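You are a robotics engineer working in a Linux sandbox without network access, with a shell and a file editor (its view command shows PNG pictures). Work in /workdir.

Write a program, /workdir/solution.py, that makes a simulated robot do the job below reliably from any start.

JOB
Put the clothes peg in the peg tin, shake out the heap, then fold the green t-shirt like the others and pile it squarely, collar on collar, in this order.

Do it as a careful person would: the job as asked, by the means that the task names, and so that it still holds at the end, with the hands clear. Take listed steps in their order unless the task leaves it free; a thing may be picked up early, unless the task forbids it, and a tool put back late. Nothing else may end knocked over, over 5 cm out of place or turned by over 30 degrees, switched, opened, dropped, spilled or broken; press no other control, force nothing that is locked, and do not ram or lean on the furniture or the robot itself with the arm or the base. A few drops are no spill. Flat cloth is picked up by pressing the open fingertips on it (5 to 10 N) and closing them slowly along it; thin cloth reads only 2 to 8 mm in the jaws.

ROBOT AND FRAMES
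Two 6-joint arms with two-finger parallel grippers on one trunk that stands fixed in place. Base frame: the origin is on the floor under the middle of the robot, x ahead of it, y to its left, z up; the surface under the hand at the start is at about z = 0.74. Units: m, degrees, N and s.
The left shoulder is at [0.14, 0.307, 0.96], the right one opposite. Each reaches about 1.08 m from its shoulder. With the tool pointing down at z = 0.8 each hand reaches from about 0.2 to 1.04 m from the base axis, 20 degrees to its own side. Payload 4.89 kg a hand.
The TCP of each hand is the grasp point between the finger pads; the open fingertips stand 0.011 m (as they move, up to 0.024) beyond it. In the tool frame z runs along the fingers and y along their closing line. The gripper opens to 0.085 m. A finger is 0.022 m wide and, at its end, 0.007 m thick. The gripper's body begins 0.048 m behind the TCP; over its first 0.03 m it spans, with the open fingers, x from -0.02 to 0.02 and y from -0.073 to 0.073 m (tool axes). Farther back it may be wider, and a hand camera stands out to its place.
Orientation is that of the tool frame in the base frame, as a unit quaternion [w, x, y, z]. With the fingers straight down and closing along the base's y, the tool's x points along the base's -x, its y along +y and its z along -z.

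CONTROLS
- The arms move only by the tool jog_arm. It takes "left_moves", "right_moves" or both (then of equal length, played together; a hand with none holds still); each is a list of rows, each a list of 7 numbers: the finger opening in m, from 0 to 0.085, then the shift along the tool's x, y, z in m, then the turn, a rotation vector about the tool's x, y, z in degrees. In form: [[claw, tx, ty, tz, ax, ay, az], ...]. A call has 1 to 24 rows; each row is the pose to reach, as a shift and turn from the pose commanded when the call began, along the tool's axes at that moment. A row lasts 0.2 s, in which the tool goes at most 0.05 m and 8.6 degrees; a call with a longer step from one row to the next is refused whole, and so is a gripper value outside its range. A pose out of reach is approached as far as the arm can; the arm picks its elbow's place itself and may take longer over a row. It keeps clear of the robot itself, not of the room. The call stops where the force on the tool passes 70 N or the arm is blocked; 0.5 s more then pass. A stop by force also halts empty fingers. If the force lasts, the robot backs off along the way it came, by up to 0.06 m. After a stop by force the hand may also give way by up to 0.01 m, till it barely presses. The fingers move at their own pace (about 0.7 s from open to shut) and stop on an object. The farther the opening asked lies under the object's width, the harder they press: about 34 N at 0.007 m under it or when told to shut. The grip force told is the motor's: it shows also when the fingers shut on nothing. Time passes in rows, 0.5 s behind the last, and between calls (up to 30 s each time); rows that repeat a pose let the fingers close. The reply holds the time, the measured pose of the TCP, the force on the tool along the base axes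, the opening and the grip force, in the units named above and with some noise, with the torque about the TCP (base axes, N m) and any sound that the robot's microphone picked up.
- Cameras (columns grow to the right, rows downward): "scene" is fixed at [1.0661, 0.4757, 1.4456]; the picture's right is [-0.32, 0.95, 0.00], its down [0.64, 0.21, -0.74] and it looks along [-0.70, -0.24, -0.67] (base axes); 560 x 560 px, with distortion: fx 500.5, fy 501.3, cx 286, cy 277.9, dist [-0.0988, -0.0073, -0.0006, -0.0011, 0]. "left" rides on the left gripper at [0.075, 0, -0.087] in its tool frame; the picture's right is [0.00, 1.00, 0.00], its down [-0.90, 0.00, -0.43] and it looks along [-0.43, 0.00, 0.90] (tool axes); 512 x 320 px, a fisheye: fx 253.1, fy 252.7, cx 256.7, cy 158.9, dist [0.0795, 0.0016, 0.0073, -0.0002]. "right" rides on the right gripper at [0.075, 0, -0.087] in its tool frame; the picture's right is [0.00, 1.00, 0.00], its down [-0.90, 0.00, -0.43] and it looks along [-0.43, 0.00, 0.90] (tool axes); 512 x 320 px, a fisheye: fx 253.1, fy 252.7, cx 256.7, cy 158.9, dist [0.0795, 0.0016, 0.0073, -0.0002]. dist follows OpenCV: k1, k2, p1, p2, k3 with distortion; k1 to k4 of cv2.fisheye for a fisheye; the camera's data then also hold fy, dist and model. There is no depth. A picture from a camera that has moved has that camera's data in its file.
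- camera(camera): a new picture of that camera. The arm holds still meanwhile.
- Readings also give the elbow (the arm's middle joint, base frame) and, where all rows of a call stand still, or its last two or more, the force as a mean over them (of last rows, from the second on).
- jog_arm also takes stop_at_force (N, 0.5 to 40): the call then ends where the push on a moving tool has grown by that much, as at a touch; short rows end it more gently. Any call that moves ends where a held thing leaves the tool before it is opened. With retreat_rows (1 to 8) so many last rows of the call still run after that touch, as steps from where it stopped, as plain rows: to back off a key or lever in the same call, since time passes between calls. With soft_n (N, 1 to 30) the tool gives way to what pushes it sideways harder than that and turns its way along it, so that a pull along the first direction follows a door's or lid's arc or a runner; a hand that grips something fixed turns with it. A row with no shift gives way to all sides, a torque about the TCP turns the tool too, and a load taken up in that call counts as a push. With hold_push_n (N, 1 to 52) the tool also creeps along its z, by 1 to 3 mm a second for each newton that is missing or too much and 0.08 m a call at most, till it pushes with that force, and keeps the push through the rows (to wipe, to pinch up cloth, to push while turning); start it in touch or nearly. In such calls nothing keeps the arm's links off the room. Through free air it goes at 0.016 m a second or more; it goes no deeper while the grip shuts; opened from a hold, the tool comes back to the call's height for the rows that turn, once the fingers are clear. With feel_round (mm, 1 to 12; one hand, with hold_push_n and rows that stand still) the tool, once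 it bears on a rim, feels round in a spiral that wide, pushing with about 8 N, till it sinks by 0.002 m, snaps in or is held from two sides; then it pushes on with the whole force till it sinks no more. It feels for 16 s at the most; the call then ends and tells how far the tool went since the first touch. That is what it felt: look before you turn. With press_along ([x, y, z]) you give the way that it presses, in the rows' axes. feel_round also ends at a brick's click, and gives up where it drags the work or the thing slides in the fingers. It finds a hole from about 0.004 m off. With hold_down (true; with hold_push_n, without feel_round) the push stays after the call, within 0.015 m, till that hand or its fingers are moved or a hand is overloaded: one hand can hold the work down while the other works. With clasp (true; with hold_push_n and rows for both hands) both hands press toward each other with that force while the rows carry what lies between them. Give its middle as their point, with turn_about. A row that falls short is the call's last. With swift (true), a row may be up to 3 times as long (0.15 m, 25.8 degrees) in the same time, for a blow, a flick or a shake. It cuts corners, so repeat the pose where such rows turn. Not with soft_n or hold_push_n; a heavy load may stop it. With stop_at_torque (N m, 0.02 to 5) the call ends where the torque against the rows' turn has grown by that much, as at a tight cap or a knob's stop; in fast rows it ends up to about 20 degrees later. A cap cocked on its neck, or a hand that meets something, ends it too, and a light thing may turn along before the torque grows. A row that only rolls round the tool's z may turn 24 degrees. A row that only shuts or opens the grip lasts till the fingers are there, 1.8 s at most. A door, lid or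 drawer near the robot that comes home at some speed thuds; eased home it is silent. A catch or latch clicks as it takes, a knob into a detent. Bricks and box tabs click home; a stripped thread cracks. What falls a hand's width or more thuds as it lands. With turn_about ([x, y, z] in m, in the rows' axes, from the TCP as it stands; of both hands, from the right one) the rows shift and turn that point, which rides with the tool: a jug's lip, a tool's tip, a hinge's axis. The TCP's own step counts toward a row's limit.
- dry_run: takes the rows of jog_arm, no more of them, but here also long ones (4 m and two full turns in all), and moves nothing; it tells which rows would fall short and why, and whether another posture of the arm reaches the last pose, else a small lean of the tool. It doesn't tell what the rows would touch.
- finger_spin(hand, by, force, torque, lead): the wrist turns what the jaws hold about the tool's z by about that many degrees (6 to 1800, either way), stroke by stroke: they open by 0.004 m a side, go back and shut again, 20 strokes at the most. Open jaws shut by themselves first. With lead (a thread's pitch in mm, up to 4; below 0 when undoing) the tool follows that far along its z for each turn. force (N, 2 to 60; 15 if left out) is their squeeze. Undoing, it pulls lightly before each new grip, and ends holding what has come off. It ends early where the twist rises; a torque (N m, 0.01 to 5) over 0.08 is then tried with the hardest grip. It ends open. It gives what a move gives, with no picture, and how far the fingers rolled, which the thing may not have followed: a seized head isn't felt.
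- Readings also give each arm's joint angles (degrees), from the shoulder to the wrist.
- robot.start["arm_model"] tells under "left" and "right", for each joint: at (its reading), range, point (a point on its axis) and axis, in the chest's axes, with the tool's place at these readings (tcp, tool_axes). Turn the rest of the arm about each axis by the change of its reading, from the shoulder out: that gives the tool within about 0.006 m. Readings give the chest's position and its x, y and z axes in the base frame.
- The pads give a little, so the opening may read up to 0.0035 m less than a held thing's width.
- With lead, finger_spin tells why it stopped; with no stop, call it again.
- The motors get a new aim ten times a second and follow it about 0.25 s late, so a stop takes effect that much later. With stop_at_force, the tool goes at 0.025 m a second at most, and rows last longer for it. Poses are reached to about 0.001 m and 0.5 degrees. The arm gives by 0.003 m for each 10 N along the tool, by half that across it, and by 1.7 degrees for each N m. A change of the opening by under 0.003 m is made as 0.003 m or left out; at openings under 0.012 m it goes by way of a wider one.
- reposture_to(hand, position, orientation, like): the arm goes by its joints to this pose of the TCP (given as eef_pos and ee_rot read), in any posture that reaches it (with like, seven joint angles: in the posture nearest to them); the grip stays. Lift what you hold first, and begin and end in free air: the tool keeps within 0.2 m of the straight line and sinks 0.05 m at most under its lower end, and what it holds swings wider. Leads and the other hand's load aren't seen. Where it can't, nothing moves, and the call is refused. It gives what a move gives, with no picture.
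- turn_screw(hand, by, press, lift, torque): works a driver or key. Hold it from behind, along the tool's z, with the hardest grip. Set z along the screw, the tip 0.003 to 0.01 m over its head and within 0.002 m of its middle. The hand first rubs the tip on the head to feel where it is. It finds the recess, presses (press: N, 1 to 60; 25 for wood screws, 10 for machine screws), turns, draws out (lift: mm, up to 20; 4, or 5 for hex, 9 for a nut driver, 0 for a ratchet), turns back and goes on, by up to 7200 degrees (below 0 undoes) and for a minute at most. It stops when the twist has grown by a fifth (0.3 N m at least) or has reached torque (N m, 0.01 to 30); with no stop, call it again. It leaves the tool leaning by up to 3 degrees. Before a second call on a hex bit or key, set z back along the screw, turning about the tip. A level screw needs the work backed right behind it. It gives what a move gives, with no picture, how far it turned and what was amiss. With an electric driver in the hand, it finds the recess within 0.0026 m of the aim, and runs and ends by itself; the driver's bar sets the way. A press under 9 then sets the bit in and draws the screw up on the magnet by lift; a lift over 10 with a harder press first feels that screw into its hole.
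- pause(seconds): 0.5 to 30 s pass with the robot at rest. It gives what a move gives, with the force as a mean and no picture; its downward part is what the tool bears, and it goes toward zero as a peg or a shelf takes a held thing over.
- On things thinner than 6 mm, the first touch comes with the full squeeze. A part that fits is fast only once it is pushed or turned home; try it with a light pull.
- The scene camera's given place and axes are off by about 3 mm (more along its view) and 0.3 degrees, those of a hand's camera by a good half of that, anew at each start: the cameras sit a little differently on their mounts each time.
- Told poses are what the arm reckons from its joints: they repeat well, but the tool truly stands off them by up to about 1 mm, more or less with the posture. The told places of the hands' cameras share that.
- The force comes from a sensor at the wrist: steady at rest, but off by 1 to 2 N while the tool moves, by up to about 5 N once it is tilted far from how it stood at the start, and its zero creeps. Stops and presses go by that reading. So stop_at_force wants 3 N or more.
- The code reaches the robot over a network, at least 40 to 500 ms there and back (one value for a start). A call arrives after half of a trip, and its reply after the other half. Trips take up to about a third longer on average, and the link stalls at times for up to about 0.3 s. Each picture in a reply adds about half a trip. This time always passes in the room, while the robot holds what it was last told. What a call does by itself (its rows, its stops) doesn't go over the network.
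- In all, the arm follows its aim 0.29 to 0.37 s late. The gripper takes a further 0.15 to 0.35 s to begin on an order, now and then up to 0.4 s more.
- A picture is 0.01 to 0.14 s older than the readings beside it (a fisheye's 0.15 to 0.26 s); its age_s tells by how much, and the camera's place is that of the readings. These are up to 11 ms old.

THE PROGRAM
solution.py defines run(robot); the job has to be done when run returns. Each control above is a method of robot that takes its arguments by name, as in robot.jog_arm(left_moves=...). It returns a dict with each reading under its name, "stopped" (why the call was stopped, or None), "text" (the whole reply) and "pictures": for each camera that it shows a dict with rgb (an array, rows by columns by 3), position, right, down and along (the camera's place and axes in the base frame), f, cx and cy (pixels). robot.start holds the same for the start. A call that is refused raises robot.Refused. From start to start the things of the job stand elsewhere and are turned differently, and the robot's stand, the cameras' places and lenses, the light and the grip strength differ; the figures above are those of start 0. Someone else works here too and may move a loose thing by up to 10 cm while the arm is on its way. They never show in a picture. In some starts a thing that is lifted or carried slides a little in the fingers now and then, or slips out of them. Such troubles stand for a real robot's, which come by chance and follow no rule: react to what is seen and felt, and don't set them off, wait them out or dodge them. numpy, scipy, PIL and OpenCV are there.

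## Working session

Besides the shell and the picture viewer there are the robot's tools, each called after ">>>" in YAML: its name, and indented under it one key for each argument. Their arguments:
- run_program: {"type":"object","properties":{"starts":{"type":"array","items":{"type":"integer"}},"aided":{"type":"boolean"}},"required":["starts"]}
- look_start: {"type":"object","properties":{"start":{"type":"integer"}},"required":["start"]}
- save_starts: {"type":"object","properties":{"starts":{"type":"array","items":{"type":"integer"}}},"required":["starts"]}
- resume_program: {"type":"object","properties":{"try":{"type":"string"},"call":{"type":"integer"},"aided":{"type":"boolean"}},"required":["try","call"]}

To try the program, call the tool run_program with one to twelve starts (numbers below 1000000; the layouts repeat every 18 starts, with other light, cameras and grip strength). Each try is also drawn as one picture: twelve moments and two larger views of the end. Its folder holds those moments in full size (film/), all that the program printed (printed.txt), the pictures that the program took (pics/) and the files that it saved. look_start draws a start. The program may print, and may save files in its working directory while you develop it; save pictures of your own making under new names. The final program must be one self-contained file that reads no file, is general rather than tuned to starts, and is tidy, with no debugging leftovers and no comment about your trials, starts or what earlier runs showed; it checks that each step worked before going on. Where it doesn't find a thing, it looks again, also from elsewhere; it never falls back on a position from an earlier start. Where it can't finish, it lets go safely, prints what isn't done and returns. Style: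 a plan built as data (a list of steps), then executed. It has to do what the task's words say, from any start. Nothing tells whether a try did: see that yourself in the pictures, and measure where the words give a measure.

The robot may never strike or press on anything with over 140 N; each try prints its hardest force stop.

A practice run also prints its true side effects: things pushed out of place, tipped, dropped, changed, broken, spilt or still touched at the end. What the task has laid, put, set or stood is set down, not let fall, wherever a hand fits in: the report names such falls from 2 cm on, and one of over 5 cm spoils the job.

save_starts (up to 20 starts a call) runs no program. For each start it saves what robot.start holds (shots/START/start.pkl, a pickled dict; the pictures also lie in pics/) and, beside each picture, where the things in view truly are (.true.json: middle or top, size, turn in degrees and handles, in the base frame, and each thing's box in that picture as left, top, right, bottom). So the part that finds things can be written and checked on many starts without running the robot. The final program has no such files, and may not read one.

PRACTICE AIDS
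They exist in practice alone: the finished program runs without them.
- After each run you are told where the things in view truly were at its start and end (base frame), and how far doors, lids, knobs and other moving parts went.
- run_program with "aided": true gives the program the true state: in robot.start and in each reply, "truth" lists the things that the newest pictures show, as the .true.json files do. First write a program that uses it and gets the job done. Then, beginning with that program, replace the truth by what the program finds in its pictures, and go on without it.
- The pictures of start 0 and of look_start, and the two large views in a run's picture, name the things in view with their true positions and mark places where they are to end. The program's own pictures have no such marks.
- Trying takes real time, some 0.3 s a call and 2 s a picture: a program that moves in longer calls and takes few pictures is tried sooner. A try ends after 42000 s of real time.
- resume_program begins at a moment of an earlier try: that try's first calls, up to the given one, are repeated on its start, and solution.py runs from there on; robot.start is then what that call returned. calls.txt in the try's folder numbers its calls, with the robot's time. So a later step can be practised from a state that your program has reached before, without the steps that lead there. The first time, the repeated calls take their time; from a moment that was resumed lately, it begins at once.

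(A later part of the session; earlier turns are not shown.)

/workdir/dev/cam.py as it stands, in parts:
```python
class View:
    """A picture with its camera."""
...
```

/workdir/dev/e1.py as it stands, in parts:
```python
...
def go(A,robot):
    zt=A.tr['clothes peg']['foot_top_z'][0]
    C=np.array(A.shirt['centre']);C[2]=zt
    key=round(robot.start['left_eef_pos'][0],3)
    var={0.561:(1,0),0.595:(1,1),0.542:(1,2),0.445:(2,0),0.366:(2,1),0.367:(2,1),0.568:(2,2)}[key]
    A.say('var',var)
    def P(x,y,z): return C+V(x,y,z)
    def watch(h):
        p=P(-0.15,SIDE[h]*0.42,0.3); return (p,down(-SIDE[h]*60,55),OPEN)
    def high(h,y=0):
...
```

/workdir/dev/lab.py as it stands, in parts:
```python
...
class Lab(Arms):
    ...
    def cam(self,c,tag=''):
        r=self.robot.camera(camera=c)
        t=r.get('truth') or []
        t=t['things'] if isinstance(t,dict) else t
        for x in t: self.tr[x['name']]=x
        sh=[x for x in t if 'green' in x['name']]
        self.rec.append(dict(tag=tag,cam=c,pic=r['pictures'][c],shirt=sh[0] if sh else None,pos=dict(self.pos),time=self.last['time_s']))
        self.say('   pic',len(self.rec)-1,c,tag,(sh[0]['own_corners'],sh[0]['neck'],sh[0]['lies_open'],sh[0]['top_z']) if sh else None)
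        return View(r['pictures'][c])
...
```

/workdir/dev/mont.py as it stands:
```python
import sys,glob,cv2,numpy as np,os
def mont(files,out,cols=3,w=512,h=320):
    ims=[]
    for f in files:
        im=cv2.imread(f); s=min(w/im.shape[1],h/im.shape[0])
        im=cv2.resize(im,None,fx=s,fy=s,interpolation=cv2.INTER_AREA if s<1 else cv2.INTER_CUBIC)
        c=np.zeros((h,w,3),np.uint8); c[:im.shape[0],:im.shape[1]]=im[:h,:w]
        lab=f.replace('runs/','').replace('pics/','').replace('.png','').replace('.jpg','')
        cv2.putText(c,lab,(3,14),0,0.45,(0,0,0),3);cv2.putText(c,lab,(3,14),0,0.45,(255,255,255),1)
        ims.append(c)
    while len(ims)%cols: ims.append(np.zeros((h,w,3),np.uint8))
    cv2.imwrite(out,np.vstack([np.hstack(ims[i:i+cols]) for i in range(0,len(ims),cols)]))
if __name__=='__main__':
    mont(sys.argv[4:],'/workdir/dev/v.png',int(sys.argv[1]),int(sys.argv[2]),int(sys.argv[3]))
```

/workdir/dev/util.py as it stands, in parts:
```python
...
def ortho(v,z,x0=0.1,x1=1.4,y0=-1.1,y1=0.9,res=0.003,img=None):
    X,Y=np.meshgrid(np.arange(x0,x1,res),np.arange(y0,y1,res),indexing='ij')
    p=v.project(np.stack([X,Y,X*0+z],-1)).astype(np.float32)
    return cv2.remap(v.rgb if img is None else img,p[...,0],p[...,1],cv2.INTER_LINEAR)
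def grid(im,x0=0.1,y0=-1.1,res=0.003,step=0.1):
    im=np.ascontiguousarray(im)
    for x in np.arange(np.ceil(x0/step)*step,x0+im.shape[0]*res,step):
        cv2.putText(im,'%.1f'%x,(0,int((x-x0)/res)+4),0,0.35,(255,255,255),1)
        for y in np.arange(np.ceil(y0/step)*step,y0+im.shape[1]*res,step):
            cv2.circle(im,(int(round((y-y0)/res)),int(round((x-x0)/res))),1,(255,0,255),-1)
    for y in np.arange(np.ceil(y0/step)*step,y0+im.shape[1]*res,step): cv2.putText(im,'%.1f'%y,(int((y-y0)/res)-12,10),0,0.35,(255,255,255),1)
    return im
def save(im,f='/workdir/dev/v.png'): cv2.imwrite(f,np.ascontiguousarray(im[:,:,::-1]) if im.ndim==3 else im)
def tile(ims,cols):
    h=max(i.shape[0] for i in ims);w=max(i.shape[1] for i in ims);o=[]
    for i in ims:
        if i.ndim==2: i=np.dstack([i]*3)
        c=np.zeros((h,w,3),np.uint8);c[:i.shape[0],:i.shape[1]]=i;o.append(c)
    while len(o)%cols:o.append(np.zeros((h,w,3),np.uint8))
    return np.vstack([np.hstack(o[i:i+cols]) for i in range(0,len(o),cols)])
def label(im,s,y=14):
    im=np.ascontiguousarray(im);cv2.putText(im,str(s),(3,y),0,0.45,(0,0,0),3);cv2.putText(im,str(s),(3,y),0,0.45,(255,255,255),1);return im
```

>>> run_program:
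  starts: [2,6,4,17,9,16]
  aided: true

```text
start 2: the program ran to its end; ended at 60 s after 38 calls; force stops 0; side effects: none; picture: runs/004_start2/film.png
truly, at the start (base frame, m): clothes peg middle [0.394, 0.279, 0.756], turned -5.0 degrees; peg tin top [0.42, 0.455, 0.754], turned 54.0 degrees; green work t-shirt middle [0.579, 0.074, 0.79], its own corners (two of the hem, then the upper outer ends) [[0.69, 0.08, 0.752], [0.568, 0.046, 0.751], [0.671, 0.174, 0.753], [0.658, 0.007, 0.751]], the middle of its top edge [0.462, 0.106, 0.753], 12% lying open; peg tin middle [0.42, 0.455, 0.77], turned 54.0 degrees; grey work shorts middle [0.819, 0.56, 0.79], its own corners (two of the hem, then the upper outer ends) [[0.779, 0.506, 0.756], [0.881, 0.467, 0.756], [0.881, 0.656, 0.756], [0.755, 0.587, 0.756]], the middle of its top edge [0.734, 0.649, 0.756], 20% lying open; small laundry basket middle [0.821, 0.56, 0.795], turned -90.0 degrees
truly, at the end (base frame, m): clothes peg middle [0.394, 0.279, 0.756], turned -5.0 degrees; peg tin top [0.42, 0.455, 0.754], turned 54.0 degrees; green work t-shirt middle [0.511, 0.089, 0.765], its own corners (two of the hem, then the upper outer ends) [[0.497, -0.315, 0.791], [0.635, -0.003, 0.764], [0.458, 0.401, 0.801], [0.734, -0.017, 0.751]], the middle of its top edge [0.587, 0.323, 0.753], 42% lying open

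start 6: the program ran to its end; ended at 67 s after 38 calls; force stops 0; side effects: none; picture: runs/004_start6/film.png
truly, at the start (base frame, m): clothes peg middle [0.409, 0.261, 0.741], turned 61.0 degrees; peg tin top [0.459, 0.405, 0.739], turned -74.0 degrees; green work t-shirt middle [0.524, 0.016, 0.789], its own corners (two of the hem, then the upper outer ends) [[0.442, 0.056, 0.736], [0.481, 0.036, 0.736], [0.447, -0.023, 0.752], [0.442, -0.006, 0.736]], the middle of its top edge [0.542, 0.007, 0.831], 10% lying open; peg tin middle [0.459, 0.405, 0.755], turned -74.0 degrees; grey work shorts middle [0.812, 0.473, 0.774], its own corners (two of the hem, then the upper outer ends) [[0.768, 0.422, 0.741], [0.867, 0.376, 0.741], [0.88, 0.565, 0.741], [0.749, 0.504, 0.741]], the middle of its top edge [0.733, 0.567, 0.741], 20% lying open; small laundry basket middle [0.814, 0.473, 0.78], turned -94.0 degrees
truly, at the end (base frame, m): clothes peg middle [0.409, 0.261, 0.741], turned 61.0 degrees; peg tin top [0.459, 0.405, 0.739], turned -74.0 degrees; green work t-shirt middle [0.548, -0.45, 0.812], its own corners (two of the hem, then the upper outer ends) [[0.775, -0.386, 0.74], [0.738, -0.414, 0.759], [0.461, -0.441, 0.835], [0.436, -0.447, 0.839]], the middle of its top edge [0.438, -0.588, 0.806], 18% lying open; folded blue t-shirt middle [0.43, -0.46, 0.764], turned 176.0 degrees; folded red t-shirt middle [0.425, -0.468, 0.744], turned 175.0 degrees; peg tin middle [0.459, 0.405, 0.755], turned -74.0 degrees; small laundry basket middle [0.741, -0.565, 0.78], turned -94.0 degrees

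start 4: the program ran to its end; ended at 61 s after 38 calls; force stops 0; side effects: none; picture: runs/004_start4/film.png
truly, at the start (base frame, m): clothes peg middle [0.506, 0.237, 0.75], turned -85.0 degrees; peg tin top [0.491, 0.382, 0.748], turned -84.0 degrees; green work t-shirt middle [0.609, 0.02, 0.784], its own corners (two of the hem, then the upper outer ends) [[0.498, 0.025, 0.746], [0.623, 0.047, 0.745], [0.507, -0.07, 0.747], [0.537, 0.095, 0.745]], the middle of its top edge [0.722, -0.024, 0.747], 12% lying open; peg tin middle [0.491, 0.382, 0.764], turned -84.0 degrees; folded blue t-shirt middle [0.518, -0.422, 0.773], turned 179.0 degrees; folded red t-shirt middle [0.518, -0.429, 0.753], turned 177.0 degrees
truly, at the end (base frame, m): clothes peg middle [0.505, 0.237, 0.75], turned -87.0 degrees; peg tin top [0.491, 0.382, 0.748], turned -84.0 degrees; green work t-shirt middle [0.529, -0.059, 0.769], its own corners (two of the hem, then the upper outer ends) [[0.565, -0.167, 0.746], [0.46, -0.364, 0.786], [0.725, -0.073, 0.745], [0.523, 0.185, 0.775]], the middle of its top edge [0.508, 0.178, 0.748], 32% lying open

start 17: the program ran to its end; ended at 76 s after 42 calls; force stops 0; side effects: work tee is still touched; picture: runs/004_start17/film.png
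truly, at the start (base frame, m): clothes peg middle [0.41, 0.261, 0.754], turned 149.0 degrees; peg tin top [0.451, 0.46, 0.752], turned -100.0 degrees; green work t-shirt middle [0.604, 0.069, 0.802], its own corners (two of the hem, then the upper outer ends) [[0.689, 0.037, 0.749], [0.648, 0.053, 0.749], [0.676, 0.115, 0.765], [0.683, 0.099, 0.749]], the middle of its top edge [0.585, 0.076, 0.844], 10% lying open; peg tin middle [0.451, 0.46, 0.768], turned -100.0 degrees
truly, at the end (base frame, m): clothes peg middle [0.411, 0.262, 0.754], turned 152.0 degrees; peg tin top [0.451, 0.46, 0.752], turned -100.0 degrees; green work t-shirt middle [0.587, -0.036, 0.771], its own corners (two of the hem, then the upper outer ends) [[0.458, -0.128, 0.772], [0.521, 0.268, 0.752], [0.776, 0.079, 0.749], [0.614, -0.124, 0.749]], the middle of its top edge [0.791, -0.071, 0.77], 38% lying open; peg tin middle [0.451, 0.46, 0.768], turned -100.0 degrees; folded blue t-shirt middle [0.552, -0.38, 0.777], turned -174.0 degrees; folded red t-shirt middle [0.552, -0.387, 0.757], turned -175.0 degrees

start 9: the program ran to its end; ended at 58 s after 42 calls; force stops 0; side effects: none; picture: runs/004_start9/film.png
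truly, at the start (base frame, m): clothes peg middle [0.35, 0.38, 0.746], turned 14.0 degrees; peg tin top [0.33, 0.531, 0.744], turned -71.0 degrees; green work t-shirt middle [0.5, 0.137, 0.78], its own corners (two of the hem, then the upper outer ends) [[0.61, 0.149, 0.742], [0.49, 0.109, 0.741], [0.587, 0.242, 0.743], [0.582, 0.075, 0.741]], the middle of its top edge [0.381, 0.163, 0.743], 12% lying open; peg tin middle [0.33, 0.531, 0.76], turned -71.0 degrees; folded blue t-shirt middle [0.458, -0.333, 0.769], turned -178.0 degrees
truly, at the end (base frame, m): clothes peg middle [0.35, 0.38, 0.746], turned 14.0 degrees; peg tin top [0.33, 0.531, 0.744], turned -71.0 degrees; green work t-shirt middle [0.493, -0.059, 0.778], its own corners (two of the hem, then the upper outer ends) [[0.553, -0.107, 0.741], [0.572, -0.05, 0.741], [0.404, -0.005, 0.741], [0.471, -0.131, 0.741]], the middle of its top edge [0.402, -0.125, 0.744], 13% lying open; peg tin middle [0.33, 0.531, 0.76], turned -71.0 degrees; small laundry basket middle [0.79, -0.403, 0.785], turned -91.0 degrees

start 16: the program ran to its end; ended at 64 s after 42 calls; force stops 0; side effects: none; picture: runs/004_start16/film.png
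truly, at the start (base frame, m): clothes peg middle [0.374, 0.257, 0.744], turned -161.0 degrees; peg tin top [0.446, 0.433, 0.742], turned -101.0 degrees; green work t-shirt middle [0.548, 0.047, 0.779], its own corners (two of the hem, then the upper outer ends) [[0.437, 0.041, 0.741], [0.559, 0.075, 0.74], [0.456, -0.054, 0.742], [0.469, 0.114, 0.739]], the middle of its top edge [0.665, 0.015, 0.741], 12% lying open; peg tin middle [0.446, 0.433, 0.758], turned -101.0 degrees; grey work shorts middle [0.803, 0.521, 0.778], its own corners (two of the hem, then the upper outer ends) [[0.764, 0.467, 0.745], [0.865, 0.429, 0.745], [0.865, 0.618, 0.745], [0.739, 0.548, 0.745]], the middle of its top edge [0.719, 0.61, 0.745], 20% lying open; small laundry basket middle [0.805, 0.521, 0.783], turned -90.0 degrees
truly, at the end (base frame, m): clothes peg middle [0.374, 0.257, 0.744], turned -161.0 degrees; peg tin top [0.446, 0.433, 0.742], turned -101.0 degrees; green work t-shirt middle [0.604, 0.109, 0.748], its own corners (two of the hem, then the upper outer ends) [[0.769, 0.061, 0.74], [0.464, -0.28, 0.78], [0.907, -0.025, 0.746], [0.455, 0.417, 0.743]], the middle of its top edge [0.747, 0.315, 0.741], 59% lying open; peg tin middle [0.446, 0.433, 0.758], turned -101.0 degrees; folded blue t-shirt middle [0.505, -0.414, 0.768], turned -172.0 degrees; folded red t-shirt middle [0.509, -0.421, 0.747], turned -173.0 degrees; small laundry basket middle [0.857, -0.501, 0.783], turned -77.0 degrees
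```

```bash
cd /workdir; for s in 2 17; do cut -c1-260 runs/004_start$s/log.txt | grep -v "scene"; done; for s in 6 4 9 16; do echo $s; grep -E "shut|touch|pinched|air |tight" runs/004_start$s/log.txt | grep -v pic| cut -c1-200; done; python3 dev/mont.py 5 380 260 $(ls runs/004_start2/pics/*.png | tail -n +4)
```

```text
var (1, 0)
[   22|  3.6] down l:[0.428, 0.494, 1.05] F[0.2, 0.1, 2.3] g0.0851/0.1 r:[0.579, 0.073, 0.821] F[0.4, 0.3, 1.3] g0.0851/0.1  
[  156|  6.5] shut l:[0.428, 0.494, 1.05] F[0.6, 0.0, 2.8] g0.0851/0.0 r:[0.579, 0.074, 0.82] F[0.3, 0.1, 0.9] g0.0101/21.6  
[  363| 10.4] high l:[0.429, 0.494, 1.05] F[0.0, -0.2, 2.8] g0.0851/0.2 r:[0.548, 0.077, 1.7] F[0.5, -6.7, -1.5] g0.0095/20.1  
   pic 0 left hang ([[0.66, 0.181, 1.598], [0.611, 0.141, 1.634], [0.535, 0.143, 1.315], [0.599, 0.005, 1.39]], [0.617, 0.094, 1.379], 0.08, 1.766)
lowest 2 0.3859999999999999
[  602| 16.9] trail l:[0.469, 0.317, 1.05] F[-0.5, 0.0, 0.3] g0.0851/0.0 r:[0.546, -0.104, 0.932] F[1.3, -5.6, -1.9] g0.0092/19.3 stopped in row 21 (right hand): the arm was blocked (forearm on something outside); the commanded pose is now the measured one ['t
   pic 2 left trail ([[0.672, -0.076, 0.795], [0.621, -0.062, 0.854], [0.556, 0.189, 0.756], [0.591, -0.019, 0.753]], [0.613, 0.109, 0.753], 0.15, 0.993)
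[  756| 19.7] above l:[0.557, 0.169, 0.785] F[-0.2, -0.1, -0.1] g0.0596/0.1 r:[0.546, -0.104, 0.932] F[0.8, -5.6, -1.1] g0.0092/19.4  ['hardest press of base, trunk or arm so far: 46 N', 'stops so far: 1']
[  847| 21.3] touch l:[0.557, 0.169, 0.776] F[-0.2, -0.9, 3.3] g0.0599/0.7 r:[0.545, -0.104, 0.932] F[0.6, -5.9, -1.3] g0.0092/19.8 stopped in row 1 (left hand): the force on the tool changed by as much as was asked; the commanded pose now lies on the row's li
[ 1006| 24.0] pinched l:[0.558, 0.169, 0.779] F[-0.4, -0.4, 9.3] g0.0043/22.2 r:[0.545, -0.104, 0.932] F[0.6, -5.2, -1.3] g0.0092/19.4  ['hardest press of base, trunk or arm so far: 46 N', 'stops so far: 1']
   pic 4 left pinched ([[0.67, -0.072, 0.795], [0.622, -0.059, 0.855], [0.557, 0.171, 0.755], [0.591, -0.019, 0.753]], [0.613, 0.124, 0.752], 0.15, 0.993)
[ 1104| 26.5] both l:[0.55, 0.191, 1.197] F[-0.1, -0.1, -1.3] g0.0043/22.6 r:[0.549, -0.125, 1.101] F[1.6, -1.9, -1.5] g0.0092/20.0  ['hardest press of base, trunk or arm so far: 46 N', 'stops so far: 1']
   pic 5 left both ([[0.637, -0.124, 0.903], [0.566, -0.087, 0.989], [0.564, 0.19, 1.178], [0.542, -0.175, 0.765]], [0.589, 0.113, 0.923], 0.12, 1.212)
[ 1183| 30.6] swap l:[0.546, 0.075, 1.7] F[1.1, 1.1, -0.1] g0.0043/23.1 r:[0.43, -0.346, 1.05] F[0.9, -5.6, 0.2] g0.0851/0.1  ['hardest press of base, trunk or arm so far: 46 N', 'stops so far: 1']
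   pic 6 right hang ([[0.57, 0.053, 0.966], [0.592, 0.096, 1.192], [0.569, 0.067, 1.699], [0.646, 0.116, 1.089]], [0.57, 0.159, 1.453], 0.06, 1.728)
lowest 0 0.7298
[ 1265| 35.2] trail l:[0.55, 0.325, 1.211] F[1.0, 1.1, -1.9] g0.004/22.9 r:[0.478, -0.126, 1.049] F[-0.5, 0.4, 0.1] g0.0851/0.0  ['hardest press of base, trunk or arm so far: 46 N', 'stops so far: 1']
   pic 8 right trail ([[0.553, -0.104, 0.755], [0.594, 0.183, 0.755], [0.573, 0.328, 1.206], [0.625, 0.108, 0.751]], [0.588, 0.368, 0.939], 0.19, 1.236)
[ 1310| 37.9] above l:[0.55, 0.325, 1.211] F[1.2, 1.2, -1.7] g0.004/22.9 r:[0.554, -0.083, 0.786] F[0.2, -0.6, 0.5] g0.0599/0.0  ['hardest press of base, trunk or arm so far: 46 N', 'stops so far: 1']
[ 1337| 39.6] touch l:[0.55, 0.325, 1.211] F[0.7, 1.1, -1.8] g0.004/23.0 r:[0.554, -0.083, 0.775] F[-0.6, -0.3, 2.6] g0.0605/0.7 stopped in row 1 (right hand): the force on the tool changed by as much as was asked; the commanded pose now lies on the row's line
[ 1372| 41.9] pinched l:[0.55, 0.325, 1.211] F[0.7, 1.4, -1.8] g0.004/22.6 r:[0.555, -0.082, 0.779] F[0.8, 2.0, 11.7] g0.0043/6.6  ['hardest press of base, trunk or arm so far: 46 N', 'stops so far: 1']
   pic 10 right pinched ([[0.555, -0.082, 0.757], [0.594, 0.178, 0.754], [0.574, 0.329, 1.205], [0.628, 0.107, 0.751]], [0.587, 0.367, 0.938], 0.19, 1.235)
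[ 1434| 46.1] spread l:[0.548, 0.434, 1.351] F[0.2, -0.2, -1.5] g0.0043/22.7 r:[0.55, -0.286, 1.351] F[1.3, -3.0, -1.3] g0.004/5.3  ['hardest press of base, trunk or arm so far: 46 N', 'stops so far: 1']
[ 1467| 48.8] tight l:[0.549, 0.47, 1.35] F[0.3, -2.8, -0.8] g0.0043/22.6 r:[0.55, -0.322, 1.351] F[1.5, -0.7, -1.6] g0.0043/5.9 stopped in row 2 (left hand): the force on the tool changed by as much as was asked; the commanded pose now lies on the row's line,
   pic 11 left diag ([[0.568, -0.318, 1.34], [0.624, -0.001, 1.089], [0.569, 0.466, 1.336], [0.576, -0.016, 0.93]], [0.575, 0.328, 1.093], 0.14, 1.369)
   pic 12 right diag ([[0.568, -0.318, 1.341], [0.623, -0.002, 1.094], [0.569, 0.466, 1.336], [0.576, -0.018, 0.933]], [0.576, 0.327, 1.093], 0.15, 1.369)
[ 1563| 54.2] laid l:[0.439, 0.456, 0.936] F[0.0, -1.5, -1.1] g0.0043/22.8 r:[0.454, -0.309, 0.941] F[2.0, -1.2, -1.1] g0.0029/22.3  ["left hand out of reach, approached as far as the arm can: row 16 (row 16: the arm would meet the robot's body; short by 0.016
   pic 14 left laid ([[0.468, -0.305, 0.926], [0.633, -0.003, 0.765], [0.455, 0.453, 0.917], [0.734, -0.017, 0.751]], [0.589, 0.326, 0.753], 0.39, 0.951)
   pic 15 right laid ([[0.468, -0.305, 0.926], [0.633, -0.003, 0.765], [0.455, 0.453, 0.917], [0.734, -0.017, 0.751]], [0.589, 0.326, 0.753], 0.39, 0.951)
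[ 1622| 59.1] survey l:[0.529, 0.274, 1.23] F[0.2, -1.0, 1.1] g0.0851/0.0 r:[0.529, -0.127, 1.231] F[-0.2, 0.9, -0.7] g0.0851/0.1  ['hardest press of base, trunk or arm so far: 46 N', 'stops so far: 1']
   pic 17 left diag ([[0.497, -0.315, 0.791], [0.635, -0.003, 0.764], [0.458, 0.401, 0.801], [0.734, -0.017, 0.751]], [0.587, 0.323, 0.753], 0.42, 0.816)
   pic 18 right diag ([[0.497, -0.315, 0.791], [0.635, -0.003, 0.764], [0.458, 0.401, 0.801], [0.734, -0.017, 0.751]], [0.587, 0.323, 0.753], 0.42, 0.816)
var (2, 0)
[   37|  3.6] down l:[0.454, 0.49, 1.048] F[0.1, -0.9, -1.2] g0.0851/0.0 r:[0.604, 0.069, 0.819] F[0.7, -0.3, 3.6] g0.0851/0.3  
[  267|  7.3] shut l:[0.454, 0.49, 1.048] F[-0.1, -1.0, -0.9] g0.0851/0.0 r:[0.605, 0.069, 0.819] F[1.2, -1.1, 2.6] g0.0104/30.6  
[  420| 11.3] high l:[0.454, 0.49, 1.048] F[-0.1, -0.7, -0.4] g0.0851/0.0 r:[0.578, 0.066, 1.7] F[0.9, -3.2, -4.8] g0.0101/29.8  
   pic 0 left hang ([[0.641, 0.069, 1.157], [0.55, 0.094, 1.143], [0.6, 0.127, 1.43], [0.607, 0.163, 1.549]], [0.579, 0.068, 1.681], 0.07, 1.737)
   pic 2 left near ([[0.64, 0.066, 1.156], [0.552, 0.094, 1.143], [0.599, 0.126, 1.43], [0.607, 0.163, 1.549]], [0.579, 0.068, 1.681], 0.07, 1.736)
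[  815| 21.7] air l:[0.56, 0.088, 1.159] F[-1.7, -1.3, -1.9] g0.0025/31.8 r:[0.578, 0.066, 1.7] F[0.2, -3.0, -4.7] g0.0101/29.6  
   pic 4 left air ([[0.642, 0.061, 1.156], [0.543, 0.088, 1.139], [0.599, 0.126, 1.43], [0.607, 0.163, 1.549]], [0.579, 0.068, 1.681], 0.07, 1.736)
[  961| 24.8] both l:[0.574, 0.189, 1.199] F[-1.3, -1.8, -2.1] g0.0025/31.4 r:[0.575, -0.132, 1.098] F[0.6, -0.4, -1.7] g0.0101/29.6  
   pic 5 left both ([[0.628, 0.203, 0.777], [0.551, 0.187, 1.185], [0.606, 0.068, 0.945], [0.615, -0.036, 0.911]], [0.563, -0.135, 1.085], 0.14, 1.232)
[ 1098| 29.2] swap l:[0.576, 0.068, 1.699] F[-2.0, -1.9, -3.4] g0.0025/32.1 r:[0.453, -0.35, 1.048] F[0.9, -1.8, -1.7] g0.0851/0.1  
[ 1124| 30.9] turn l:[0.574, 0.069, 1.65] F[-1.8, -2.4, -3.0] g0.0025/32.0 r:[0.453, -0.35, 1.048] F[1.0, -2.3, -1.5] g0.0851/0.0  
   pic 6 right turn ([[0.635, 0.099, 1.253], [0.57, 0.063, 1.626], [0.596, -0.003, 1.173], [0.593, 0.093, 0.932]], [0.498, 0.051, 1.014], 0.09, 1.671)
[ 1159| 33.7] turn l:[0.575, 0.069, 1.65] F[-1.0, -1.1, -2.0] g0.0025/31.5 r:[0.453, -0.35, 1.048] F[1.1, -1.8, -1.3] g0.0851/0.0  
   pic 7 right turn ([[0.642, 0.034, 1.253], [0.567, 0.068, 1.626], [0.505, 0.017, 1.172], [0.616, 0.062, 0.932]], [0.559, 0.12, 1.014], 0.08, 1.671)
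   pic 8 right hang ([[0.637, 0.049, 1.252], [0.567, 0.068, 1.626], [0.51, -0.013, 1.176], [0.602, 0.055, 0.931]], [0.518, 0.092, 1.012], 0.08, 1.671)
   pic 10 right near ([[0.644, 0.041, 1.252], [0.567, 0.068, 1.626], [0.482, 0.046, 1.172], [0.603, 0.059, 0.932]], [0.543, 0.117, 1.014], 0.09, 1.67)
[ 1348| 45.1] air l:[0.574, 0.069, 1.65] F[-0.6, -1.0, -1.8] g0.0025/32.1 r:[0.649, 0.045, 1.266] F[0.5, -2.1, -1.7] g0.0053/31.7  
   pic 12 right air ([[0.68, 0.063, 1.262], [0.567, 0.068, 1.626], [0.484, 0.049, 1.17], [0.66, 0.051, 0.931]], [0.528, 0.089, 1.009], 0.08, 1.67)
[ 1386| 47.4] spread l:[0.574, 0.259, 1.52] F[-1.5, -1.8, -1.7] g0.0025/31.9 r:[0.575, -0.12, 1.52] F[1.1, -1.2, -3.5] g0.0053/31.9  
[ 1427| 49.8] tight l:[0.574, 0.284, 1.52] F[-1.7, -4.3, -1.9] g0.0025/31.5 r:[0.574, -0.145, 1.519] F[1.1, 0.5, -3.1] g0.0053/32.2 stopped in row 1 (left hand): the force on the tool changed by as much as was asked; the commanded pose now lies on the row's li
   pic 13 left hem ([[0.608, -0.136, 1.515], [0.558, 0.282, 1.502], [0.563, 0.127, 1.077], [0.565, -0.125, 1.182]], [0.617, -0.112, 1.127], 0.13, 1.56)
   pic 14 right hem ([[0.608, -0.136, 1.515], [0.558, 0.282, 1.503], [0.577, 0.123, 1.076], [0.563, -0.126, 1.182]], [0.613, -0.114, 1.127], 0.13, 1.56)
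[ 1547| 56.7] laid l:[0.436, 0.277, 0.838] F[-1.0, -2.4, -0.9] g0.0025/31.2 r:[0.427, -0.142, 0.826] F[1.3, 0.1, -1.2] g0.0053/32.1  ["left hand out of reach, approached as far as the arm can: row 20 (row 20: the arm would meet the robot's body; short by 0.017
[ 1609| 61.2] survey l:[0.555, 0.27, 1.227] F[0.1, 0.1, 0.0] g0.0851/0.1 r:[0.553, -0.131, 1.228] F[-0.1, -0.9, 0.3] g0.0851/0.0  
   pic 17 left flat ([[0.449, -0.127, 0.777], [0.476, 0.278, 0.753], [0.791, 0.118, 0.75], [0.614, -0.124, 0.749]], [0.801, -0.122, 0.762], 0.46, 0.801)
   pic 18 right flat ([[0.449, -0.127, 0.777], [0.476, 0.278, 0.753], [0.791, 0.118, 0.75], [0.614, -0.124, 0.749]], [0.801, -0.122, 0.762], 0.46, 0.801)
[ 1614| 66.1] above l:[0.555, 0.27, 1.227] F[-0.3, 0.5, 0.8] g0.0851/0.1 r:[0.7, -0.027, 0.783] F[-0.2, -0.6, 0.3] g0.0596/0.0  
[ 1626| 68.0] touch l:[0.555, 0.27, 1.227] F[0.3, 0.0, 0.9] g0.0851/0.1 r:[0.7, -0.027, 0.769] F[0.4, -0.5, 2.1] g0.0599/0.2 stopped in row 1 (right hand): the force on the tool changed by as much as was asked; the commanded pose now lies on the row's line, as
[ 1659| 71.0] pinched l:[0.554, 0.27, 1.227] F[0.0, -0.1, 0.6] g0.0851/0.0 r:[0.701, -0.026, 0.774] F[-0.2, -0.5, 16.2] g0.0056/5.1  
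[ 1690| 74.2] lift l:[0.363, 0.23, 0.934] F[-0.7, -0.3, -0.4] g0.0851/0.2 r:[0.7, -0.028, 0.872] F[0.2, -0.3, -0.8] g0.0053/4.9  ["left hand out of reach, approached as far as the arm can: row 7 (row 7: the arm would meet the robot's body; short by 0.047 m and
   pic 20 left lift ([[0.458, -0.128, 0.772], [0.521, 0.268, 0.752], [0.776, 0.079, 0.749], [0.614, -0.124, 0.749]], [0.791, -0.071, 0.77], 0.38, 0.869)
   pic 21 right lift ([[0.458, -0.128, 0.772], [0.521, 0.268, 0.752], [0.776, 0.079, 0.749], [0.614, -0.124, 0.749]], [0.791, -0.071, 0.77], 0.38, 0.869)
6
[  227|  6.8] shut l:[0.374, 0.436, 1.035] F[-0.5, 2.2, -2.6] g0.0852/0.1 r:[0.524, 0.016, 0.806] F[-0.6, 0.8, 3.1] g0.0133/23.1  
[  814| 21.2] touch l:[0.531, 0.068, 0.762] F[0.6, -0.1, 2.5] g0.0605/0.2 r:[0.495, -0.232, 0.978] F[2.8, -0.3, -3.5] g0.012/20.6 stopped in row 1 (left hand): the force on the tool changed by as much
[  979| 24.6] pinched l:[0.531, 0.068, 0.766] F[-0.2, -0.6, 7.8] g0.0085/17.8 r:[0.495, -0.232, 0.978] F[3.2, 0.0, -3.6] g0.0123/20.8  
[ 1379| 41.8] touch l:[0.493, 0.254, 0.955] F[-0.2, 1.2, -0.1] g0.0075/15.6 r:[0.588, -0.062, 0.761] F[-0.2, -0.8, 3.3] g0.0608/0.7 stopped in row 1 (right hand): the force on the tool changed by as m
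[ 1435| 44.4] pinched l:[0.493, 0.254, 0.955] F[0.2, 1.3, -0.4] g0.0075/15.9 r:[0.589, -0.062, 0.766] F[0.1, 0.3, 8.5] g0.012/22.2  
[ 1672| 56.7] tight l:[0.494, 0.526, 1.35] F[0.1, 0.5, -0.1] g0.0/18.1 r:[0.494, -0.493, 1.35] F[2.0, -0.3, -3.4] g0.0108/23.4  
4
[  195|  7.5] shut l:[0.46, 0.44, 1.044] F[1.0, 2.7, 2.6] g0.0853/0.0 r:[0.609, 0.02, 0.814] F[0.3, 0.2, 1.6] g0.0104/20.4  
[  864| 21.8] touch l:[0.577, 0.138, 0.772] F[-0.1, 0.9, 2.4] g0.0608/0.5 r:[0.582, -0.054, 0.932] F[3.7, 4.0, 5.9] g0.0099/19.4 stopped in row 1 (left hand): the force on the tool changed by as much 
[  959| 23.6] pinched l:[0.577, 0.138, 0.776] F[-0.9, -1.9, 7.3] g0.0112/4.4 r:[0.582, -0.054, 0.931] F[3.9, 4.5, 5.0] g0.0099/18.9  ['the right forearm leant on something, up to 6 N', 'stops so far: 
[ 1351| 40.6] touch l:[0.58, 0.27, 1.187] F[0.7, 0.4, 6.2] g0.0044/21.8 r:[0.59, -0.016, 0.766] F[0.1, 0.0, 2.1] g0.0608/0.0 stopped in row 1 (right hand): the force on the tool changed by as much as 
[ 1389| 43.1] pinched l:[0.58, 0.27, 1.187] F[0.7, 0.5, 6.7] g0.0044/21.7 r:[0.591, -0.015, 0.771] F[-0.9, 0.9, 7.5] g0.0073/13.9  ['stops so far: 1']
[ 1491| 49.2] tight l:[0.578, 0.381, 1.353] F[0.7, -10.9, 4.4] g0.0047/21.4 r:[0.576, -0.342, 1.354] F[2.8, 15.0, 3.4] g0.0075/15.5 stopped in row 1 (left hand): the force on the tool changed by as mu
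9
[  271|  8.6] shut l:[0.35, 0.557, 1.04] F[3.1, -1.6, -2.4] g0.0853/0.0 r:[0.5, 0.137, 0.81] F[-0.1, 0.2, 1.5] g0.0094/28.9  
[  719| 19.2] air l:[0.597, 0.187, 1.586] F[0.2, 0.8, 1.1] g0.0014/28.9 r:[0.473, 0.136, 1.699] F[0.3, 2.1, -1.6] g0.0086/27.4  
[  989| 31.9] air l:[0.47, 0.137, 1.65] F[4.0, -1.5, -3.2] g0.0/20.4 r:[0.398, -0.208, 0.996] F[-1.1, 2.5, -0.1] g0.0853/0.0  ["right hand out of reach, approached as far as the arm can: row 1 (row 1:
[ 1003| 41.8] tight l:[0.47, 0.477, 1.52] F[3.6, -0.2, -0.8] g0.0/20.6 r:[0.47, -0.203, 1.52] F[-1.2, 2.9, 0.9] g0.0/24.1  
[ 1024| 53.6] touch l:[0.45, 0.337, 1.22] F[-1.1, -0.3, -1.2] g0.0853/0.1 r:[0.801, -0.006, 0.759] F[0.0, 0.3, 1.2] g0.0605/0.9 stopped in row 1 (right hand): the force on the tool changed by as much 
[ 1026| 56.0] pinched l:[0.45, 0.337, 1.22] F[-0.9, -0.1, -1.1] g0.0853/0.1 r:[0.802, -0.006, 0.764] F[-1.0, -0.4, 4.0] g0.0/21.1  
16
[  194|  7.1] shut l:[0.398, 0.467, 1.038] F[0.9, 1.3, -1.6] g0.0851/0.1 r:[0.548, 0.047, 0.808] F[0.7, -0.3, 0.9] g0.0099/27.5  
[  815| 20.4] air l:[0.56, 0.102, 1.504] F[-0.4, 1.8, -0.9] g0.0068/11.6 r:[0.517, 0.046, 1.7] F[-0.8, -2.1, -4.4] g0.0095/27.2  
[ 1326| 37.8] air l:[0.518, 0.047, 1.65] F[1.5, 1.5, -1.9] g0.0049/5.1 r:[0.536, 0.106, 0.996] F[-0.7, -1.8, -1.5] g0.0015/28.4  
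[ 1486| 47.0] tight l:[0.518, 0.386, 1.52] F[0.0, -0.8, -2.4] g0.0049/5.6 r:[0.518, -0.292, 1.519] F[-0.2, -0.2, -2.1] g0.0015/28.4  
[ 1609| 59.3] touch l:[0.499, 0.248, 1.217] F[-0.1, 0.4, -0.6] g0.0851/0.0 r:[0.715, -0.18, 0.757] F[0.9, -0.6, 0.7] g0.0604/0.3 stopped in row 1 (right hand): the force on the tool changed by as much
[ 1611| 61.4] pinched l:[0.499, 0.248, 1.217] F[-0.3, 0.5, -0.5] g0.0851/0.0 r:[0.714, -0.181, 0.762] F[-1.4, -1.1, 7.4] g0.0/24.1  
```

View /workdir/dev/v.png

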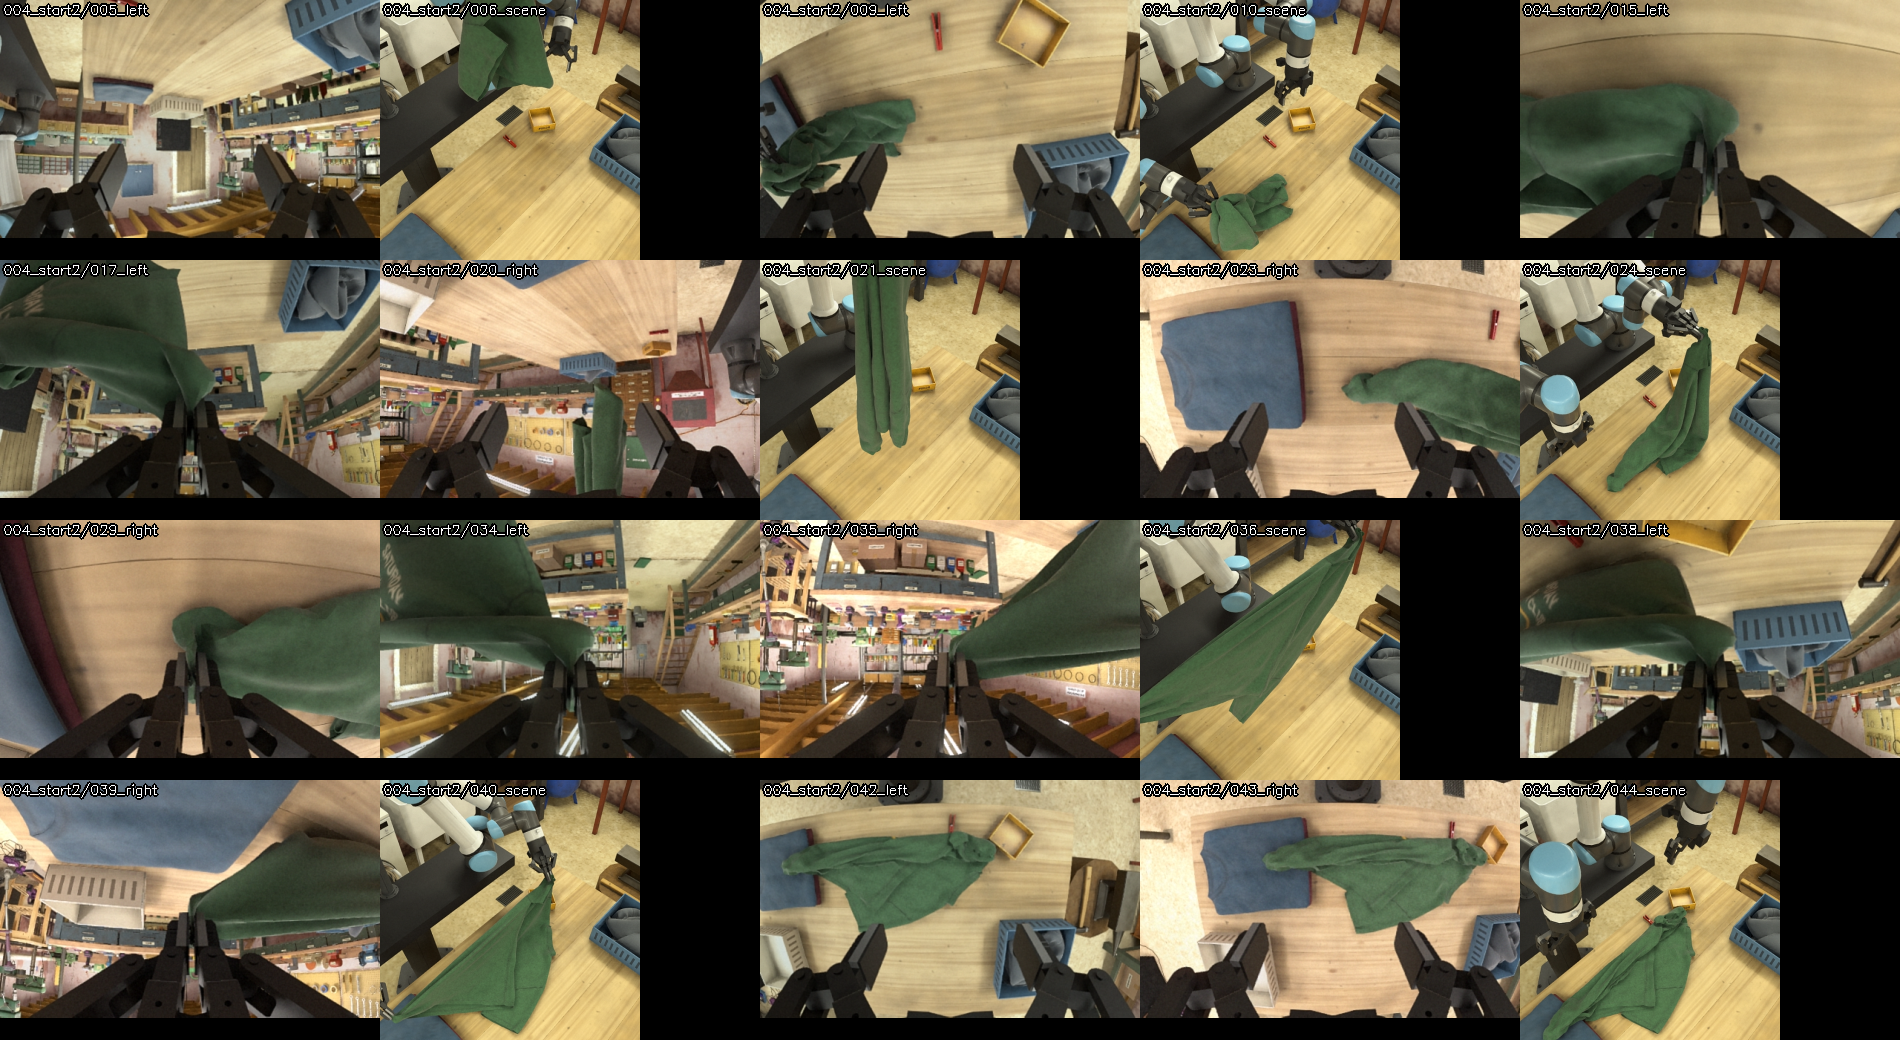

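```bash
cd /workdir && python3 dev/mont.py 6 320 220 $(ls runs/004_start17/pics/*.png | tail -n +4) $(ls runs/004_start16/pics/*.png | tail -n +11) ; cp dev/v.png dev/v2.png; cat > dev/a.py <<'E'
from util import *
ims=[]
for s in [2,4,17,16]:
    z=json.load(open(f'/workdir/shots/{s}/pics/000_scene.true.json'))['things'][0]['foot_top_z'][0]
    R=pickle.load(open(f'/workdir/runs/004_start{s}/rec.pkl','rb'))
    r=[r for r in R if r['tag'] in('diag','flat') and r['cam']=='left'][-1]
    k=dict(x0=0.3,x1=1.05,y0=-0.45,y1=0.55,res=0.0015)
    a=grid(ortho(View(r['pic']),z+0.005,**k),0.3,-0.45,0.0015)
    for i,c in enumerate(r['shirt']['own_corners']+[r['shirt']['neck']]):
        p=(int((c[1]+0.45)/0.0015),int((c[0]-0.3)/0.0015));cv2.circle(a,p,3,(255,0,0),-1);cv2.putText(a,str(i),p,0,0.6,(255,255,255),1)
    ims.append(label(a,s,30))
save(tile(ims,2))
D=np.zeros((5,5))
for s in [2,4,6,9,17,16]:
    for r in pickle.load(open(f'/workdir/runs/004_start{s}/rec.pkl','rb')):
        if r['shirt']:
            c=np.array(r['shirt']['own_corners']+[r['shirt']['neck']]);D=np.maximum(D,np.linalg.norm(c[:,None]-c,axis=2))
print(D.round(3))
E
cd dev; python3 a.py; grep -h "stopped in\|out of reach" ../runs/004_start{2,17}/log.txt | sed 's/.*g0[^ ]* //' | sort -u | cut -c1-500
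```

```text
[[0.    0.459 0.784 0.544 0.692]
 [0.459 0.    0.531 0.721 0.66 ]
 [0.784 0.531 0.    0.667 0.376]
 [0.544 0.721 0.667 0.    0.381]
 [0.692 0.66  0.376 0.381 0.   ]]
 ["left hand out of reach, approached as far as the arm can: row 16 (row 16: the arm would meet the robot's body; short by 0.016 m and 0.0 degrees)", "right hand out of reach, approached as far as the arm can: row 16 (row 16: the arm would meet the robot's body; short by 0.028 m and 1.0 degrees)", 'hardest press of base, trunk or arm so far: 46 N', 'stops so far: 1']
 ["left hand out of reach, approached as far as the arm can: row 20 (row 20: the arm would meet the robot's body; short by 0.017 m and 1.0 degrees)"]
 ["left hand out of reach, approached as far as the arm can: row 7 (row 7: the arm would meet the robot's body; short by 0.047 m and 8.0 degrees)"]
stopped in row 1 (left hand): the force on the tool changed by as much as was asked; the commanded pose now lies on the row's line, as far along as the tool got ["stopped in row 1 (left hand): the force on the tool changed by as much as was asked; the commanded pose now lies on the row's line, as far along as the tool got"]
stopped in row 1 (left hand): the force on the tool changed by as much as was asked; the commanded pose now lies on the row's line, as far along as the tool got ['hardest press of base, trunk or arm so far: 46 N', 'stops so far: 1', "stopped in row 1 (left hand): the force on the tool changed by as much as was asked; the commanded pose now lies on the row's line, as far along as the tool got"]
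stopped in row 1 (right hand): the force on the tool changed by as much as was asked; the commanded pose now lies on the row's line, as far along as the tool got ["stopped in row 1 (right hand): the force on the tool changed by as much as was asked; the commanded pose now lies on the row's line, as far along as the tool got"]
stopped in row 1 (right hand): the force on the tool changed by as much as was asked; the commanded pose now lies on the row's line, as far along as the tool got ['hardest press of base, trunk or arm so far: 46 N', 'stops so far: 1', "stopped in row 1 (right hand): the force on the tool changed by as much as was asked; the commanded pose now lies on the row's line, as far along as the tool got"]
stopped in row 2 (left hand): the force on the tool changed by as much as was asked; the commanded pose now lies on the row's line, as far along as the tool got ['hardest press of base, trunk or arm so far: 46 N', 'stops so far: 1', "stopped in row 2 (left hand): the force on the tool changed by as much as was asked; the commanded pose now lies on the row's line, as far along as the tool got"]
stopped in row 21 (right hand): the arm was blocked (forearm on something outside); the commanded pose is now the measured one ['the right forearm leant on something, up to 61 N', 'hardest press of base, trunk or arm so far: 46 N', 'stops so far: 1', 'stopped in row 21 (right hand): the arm was blocked (forearm on something outside); the commanded pose is now the measured one']
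```

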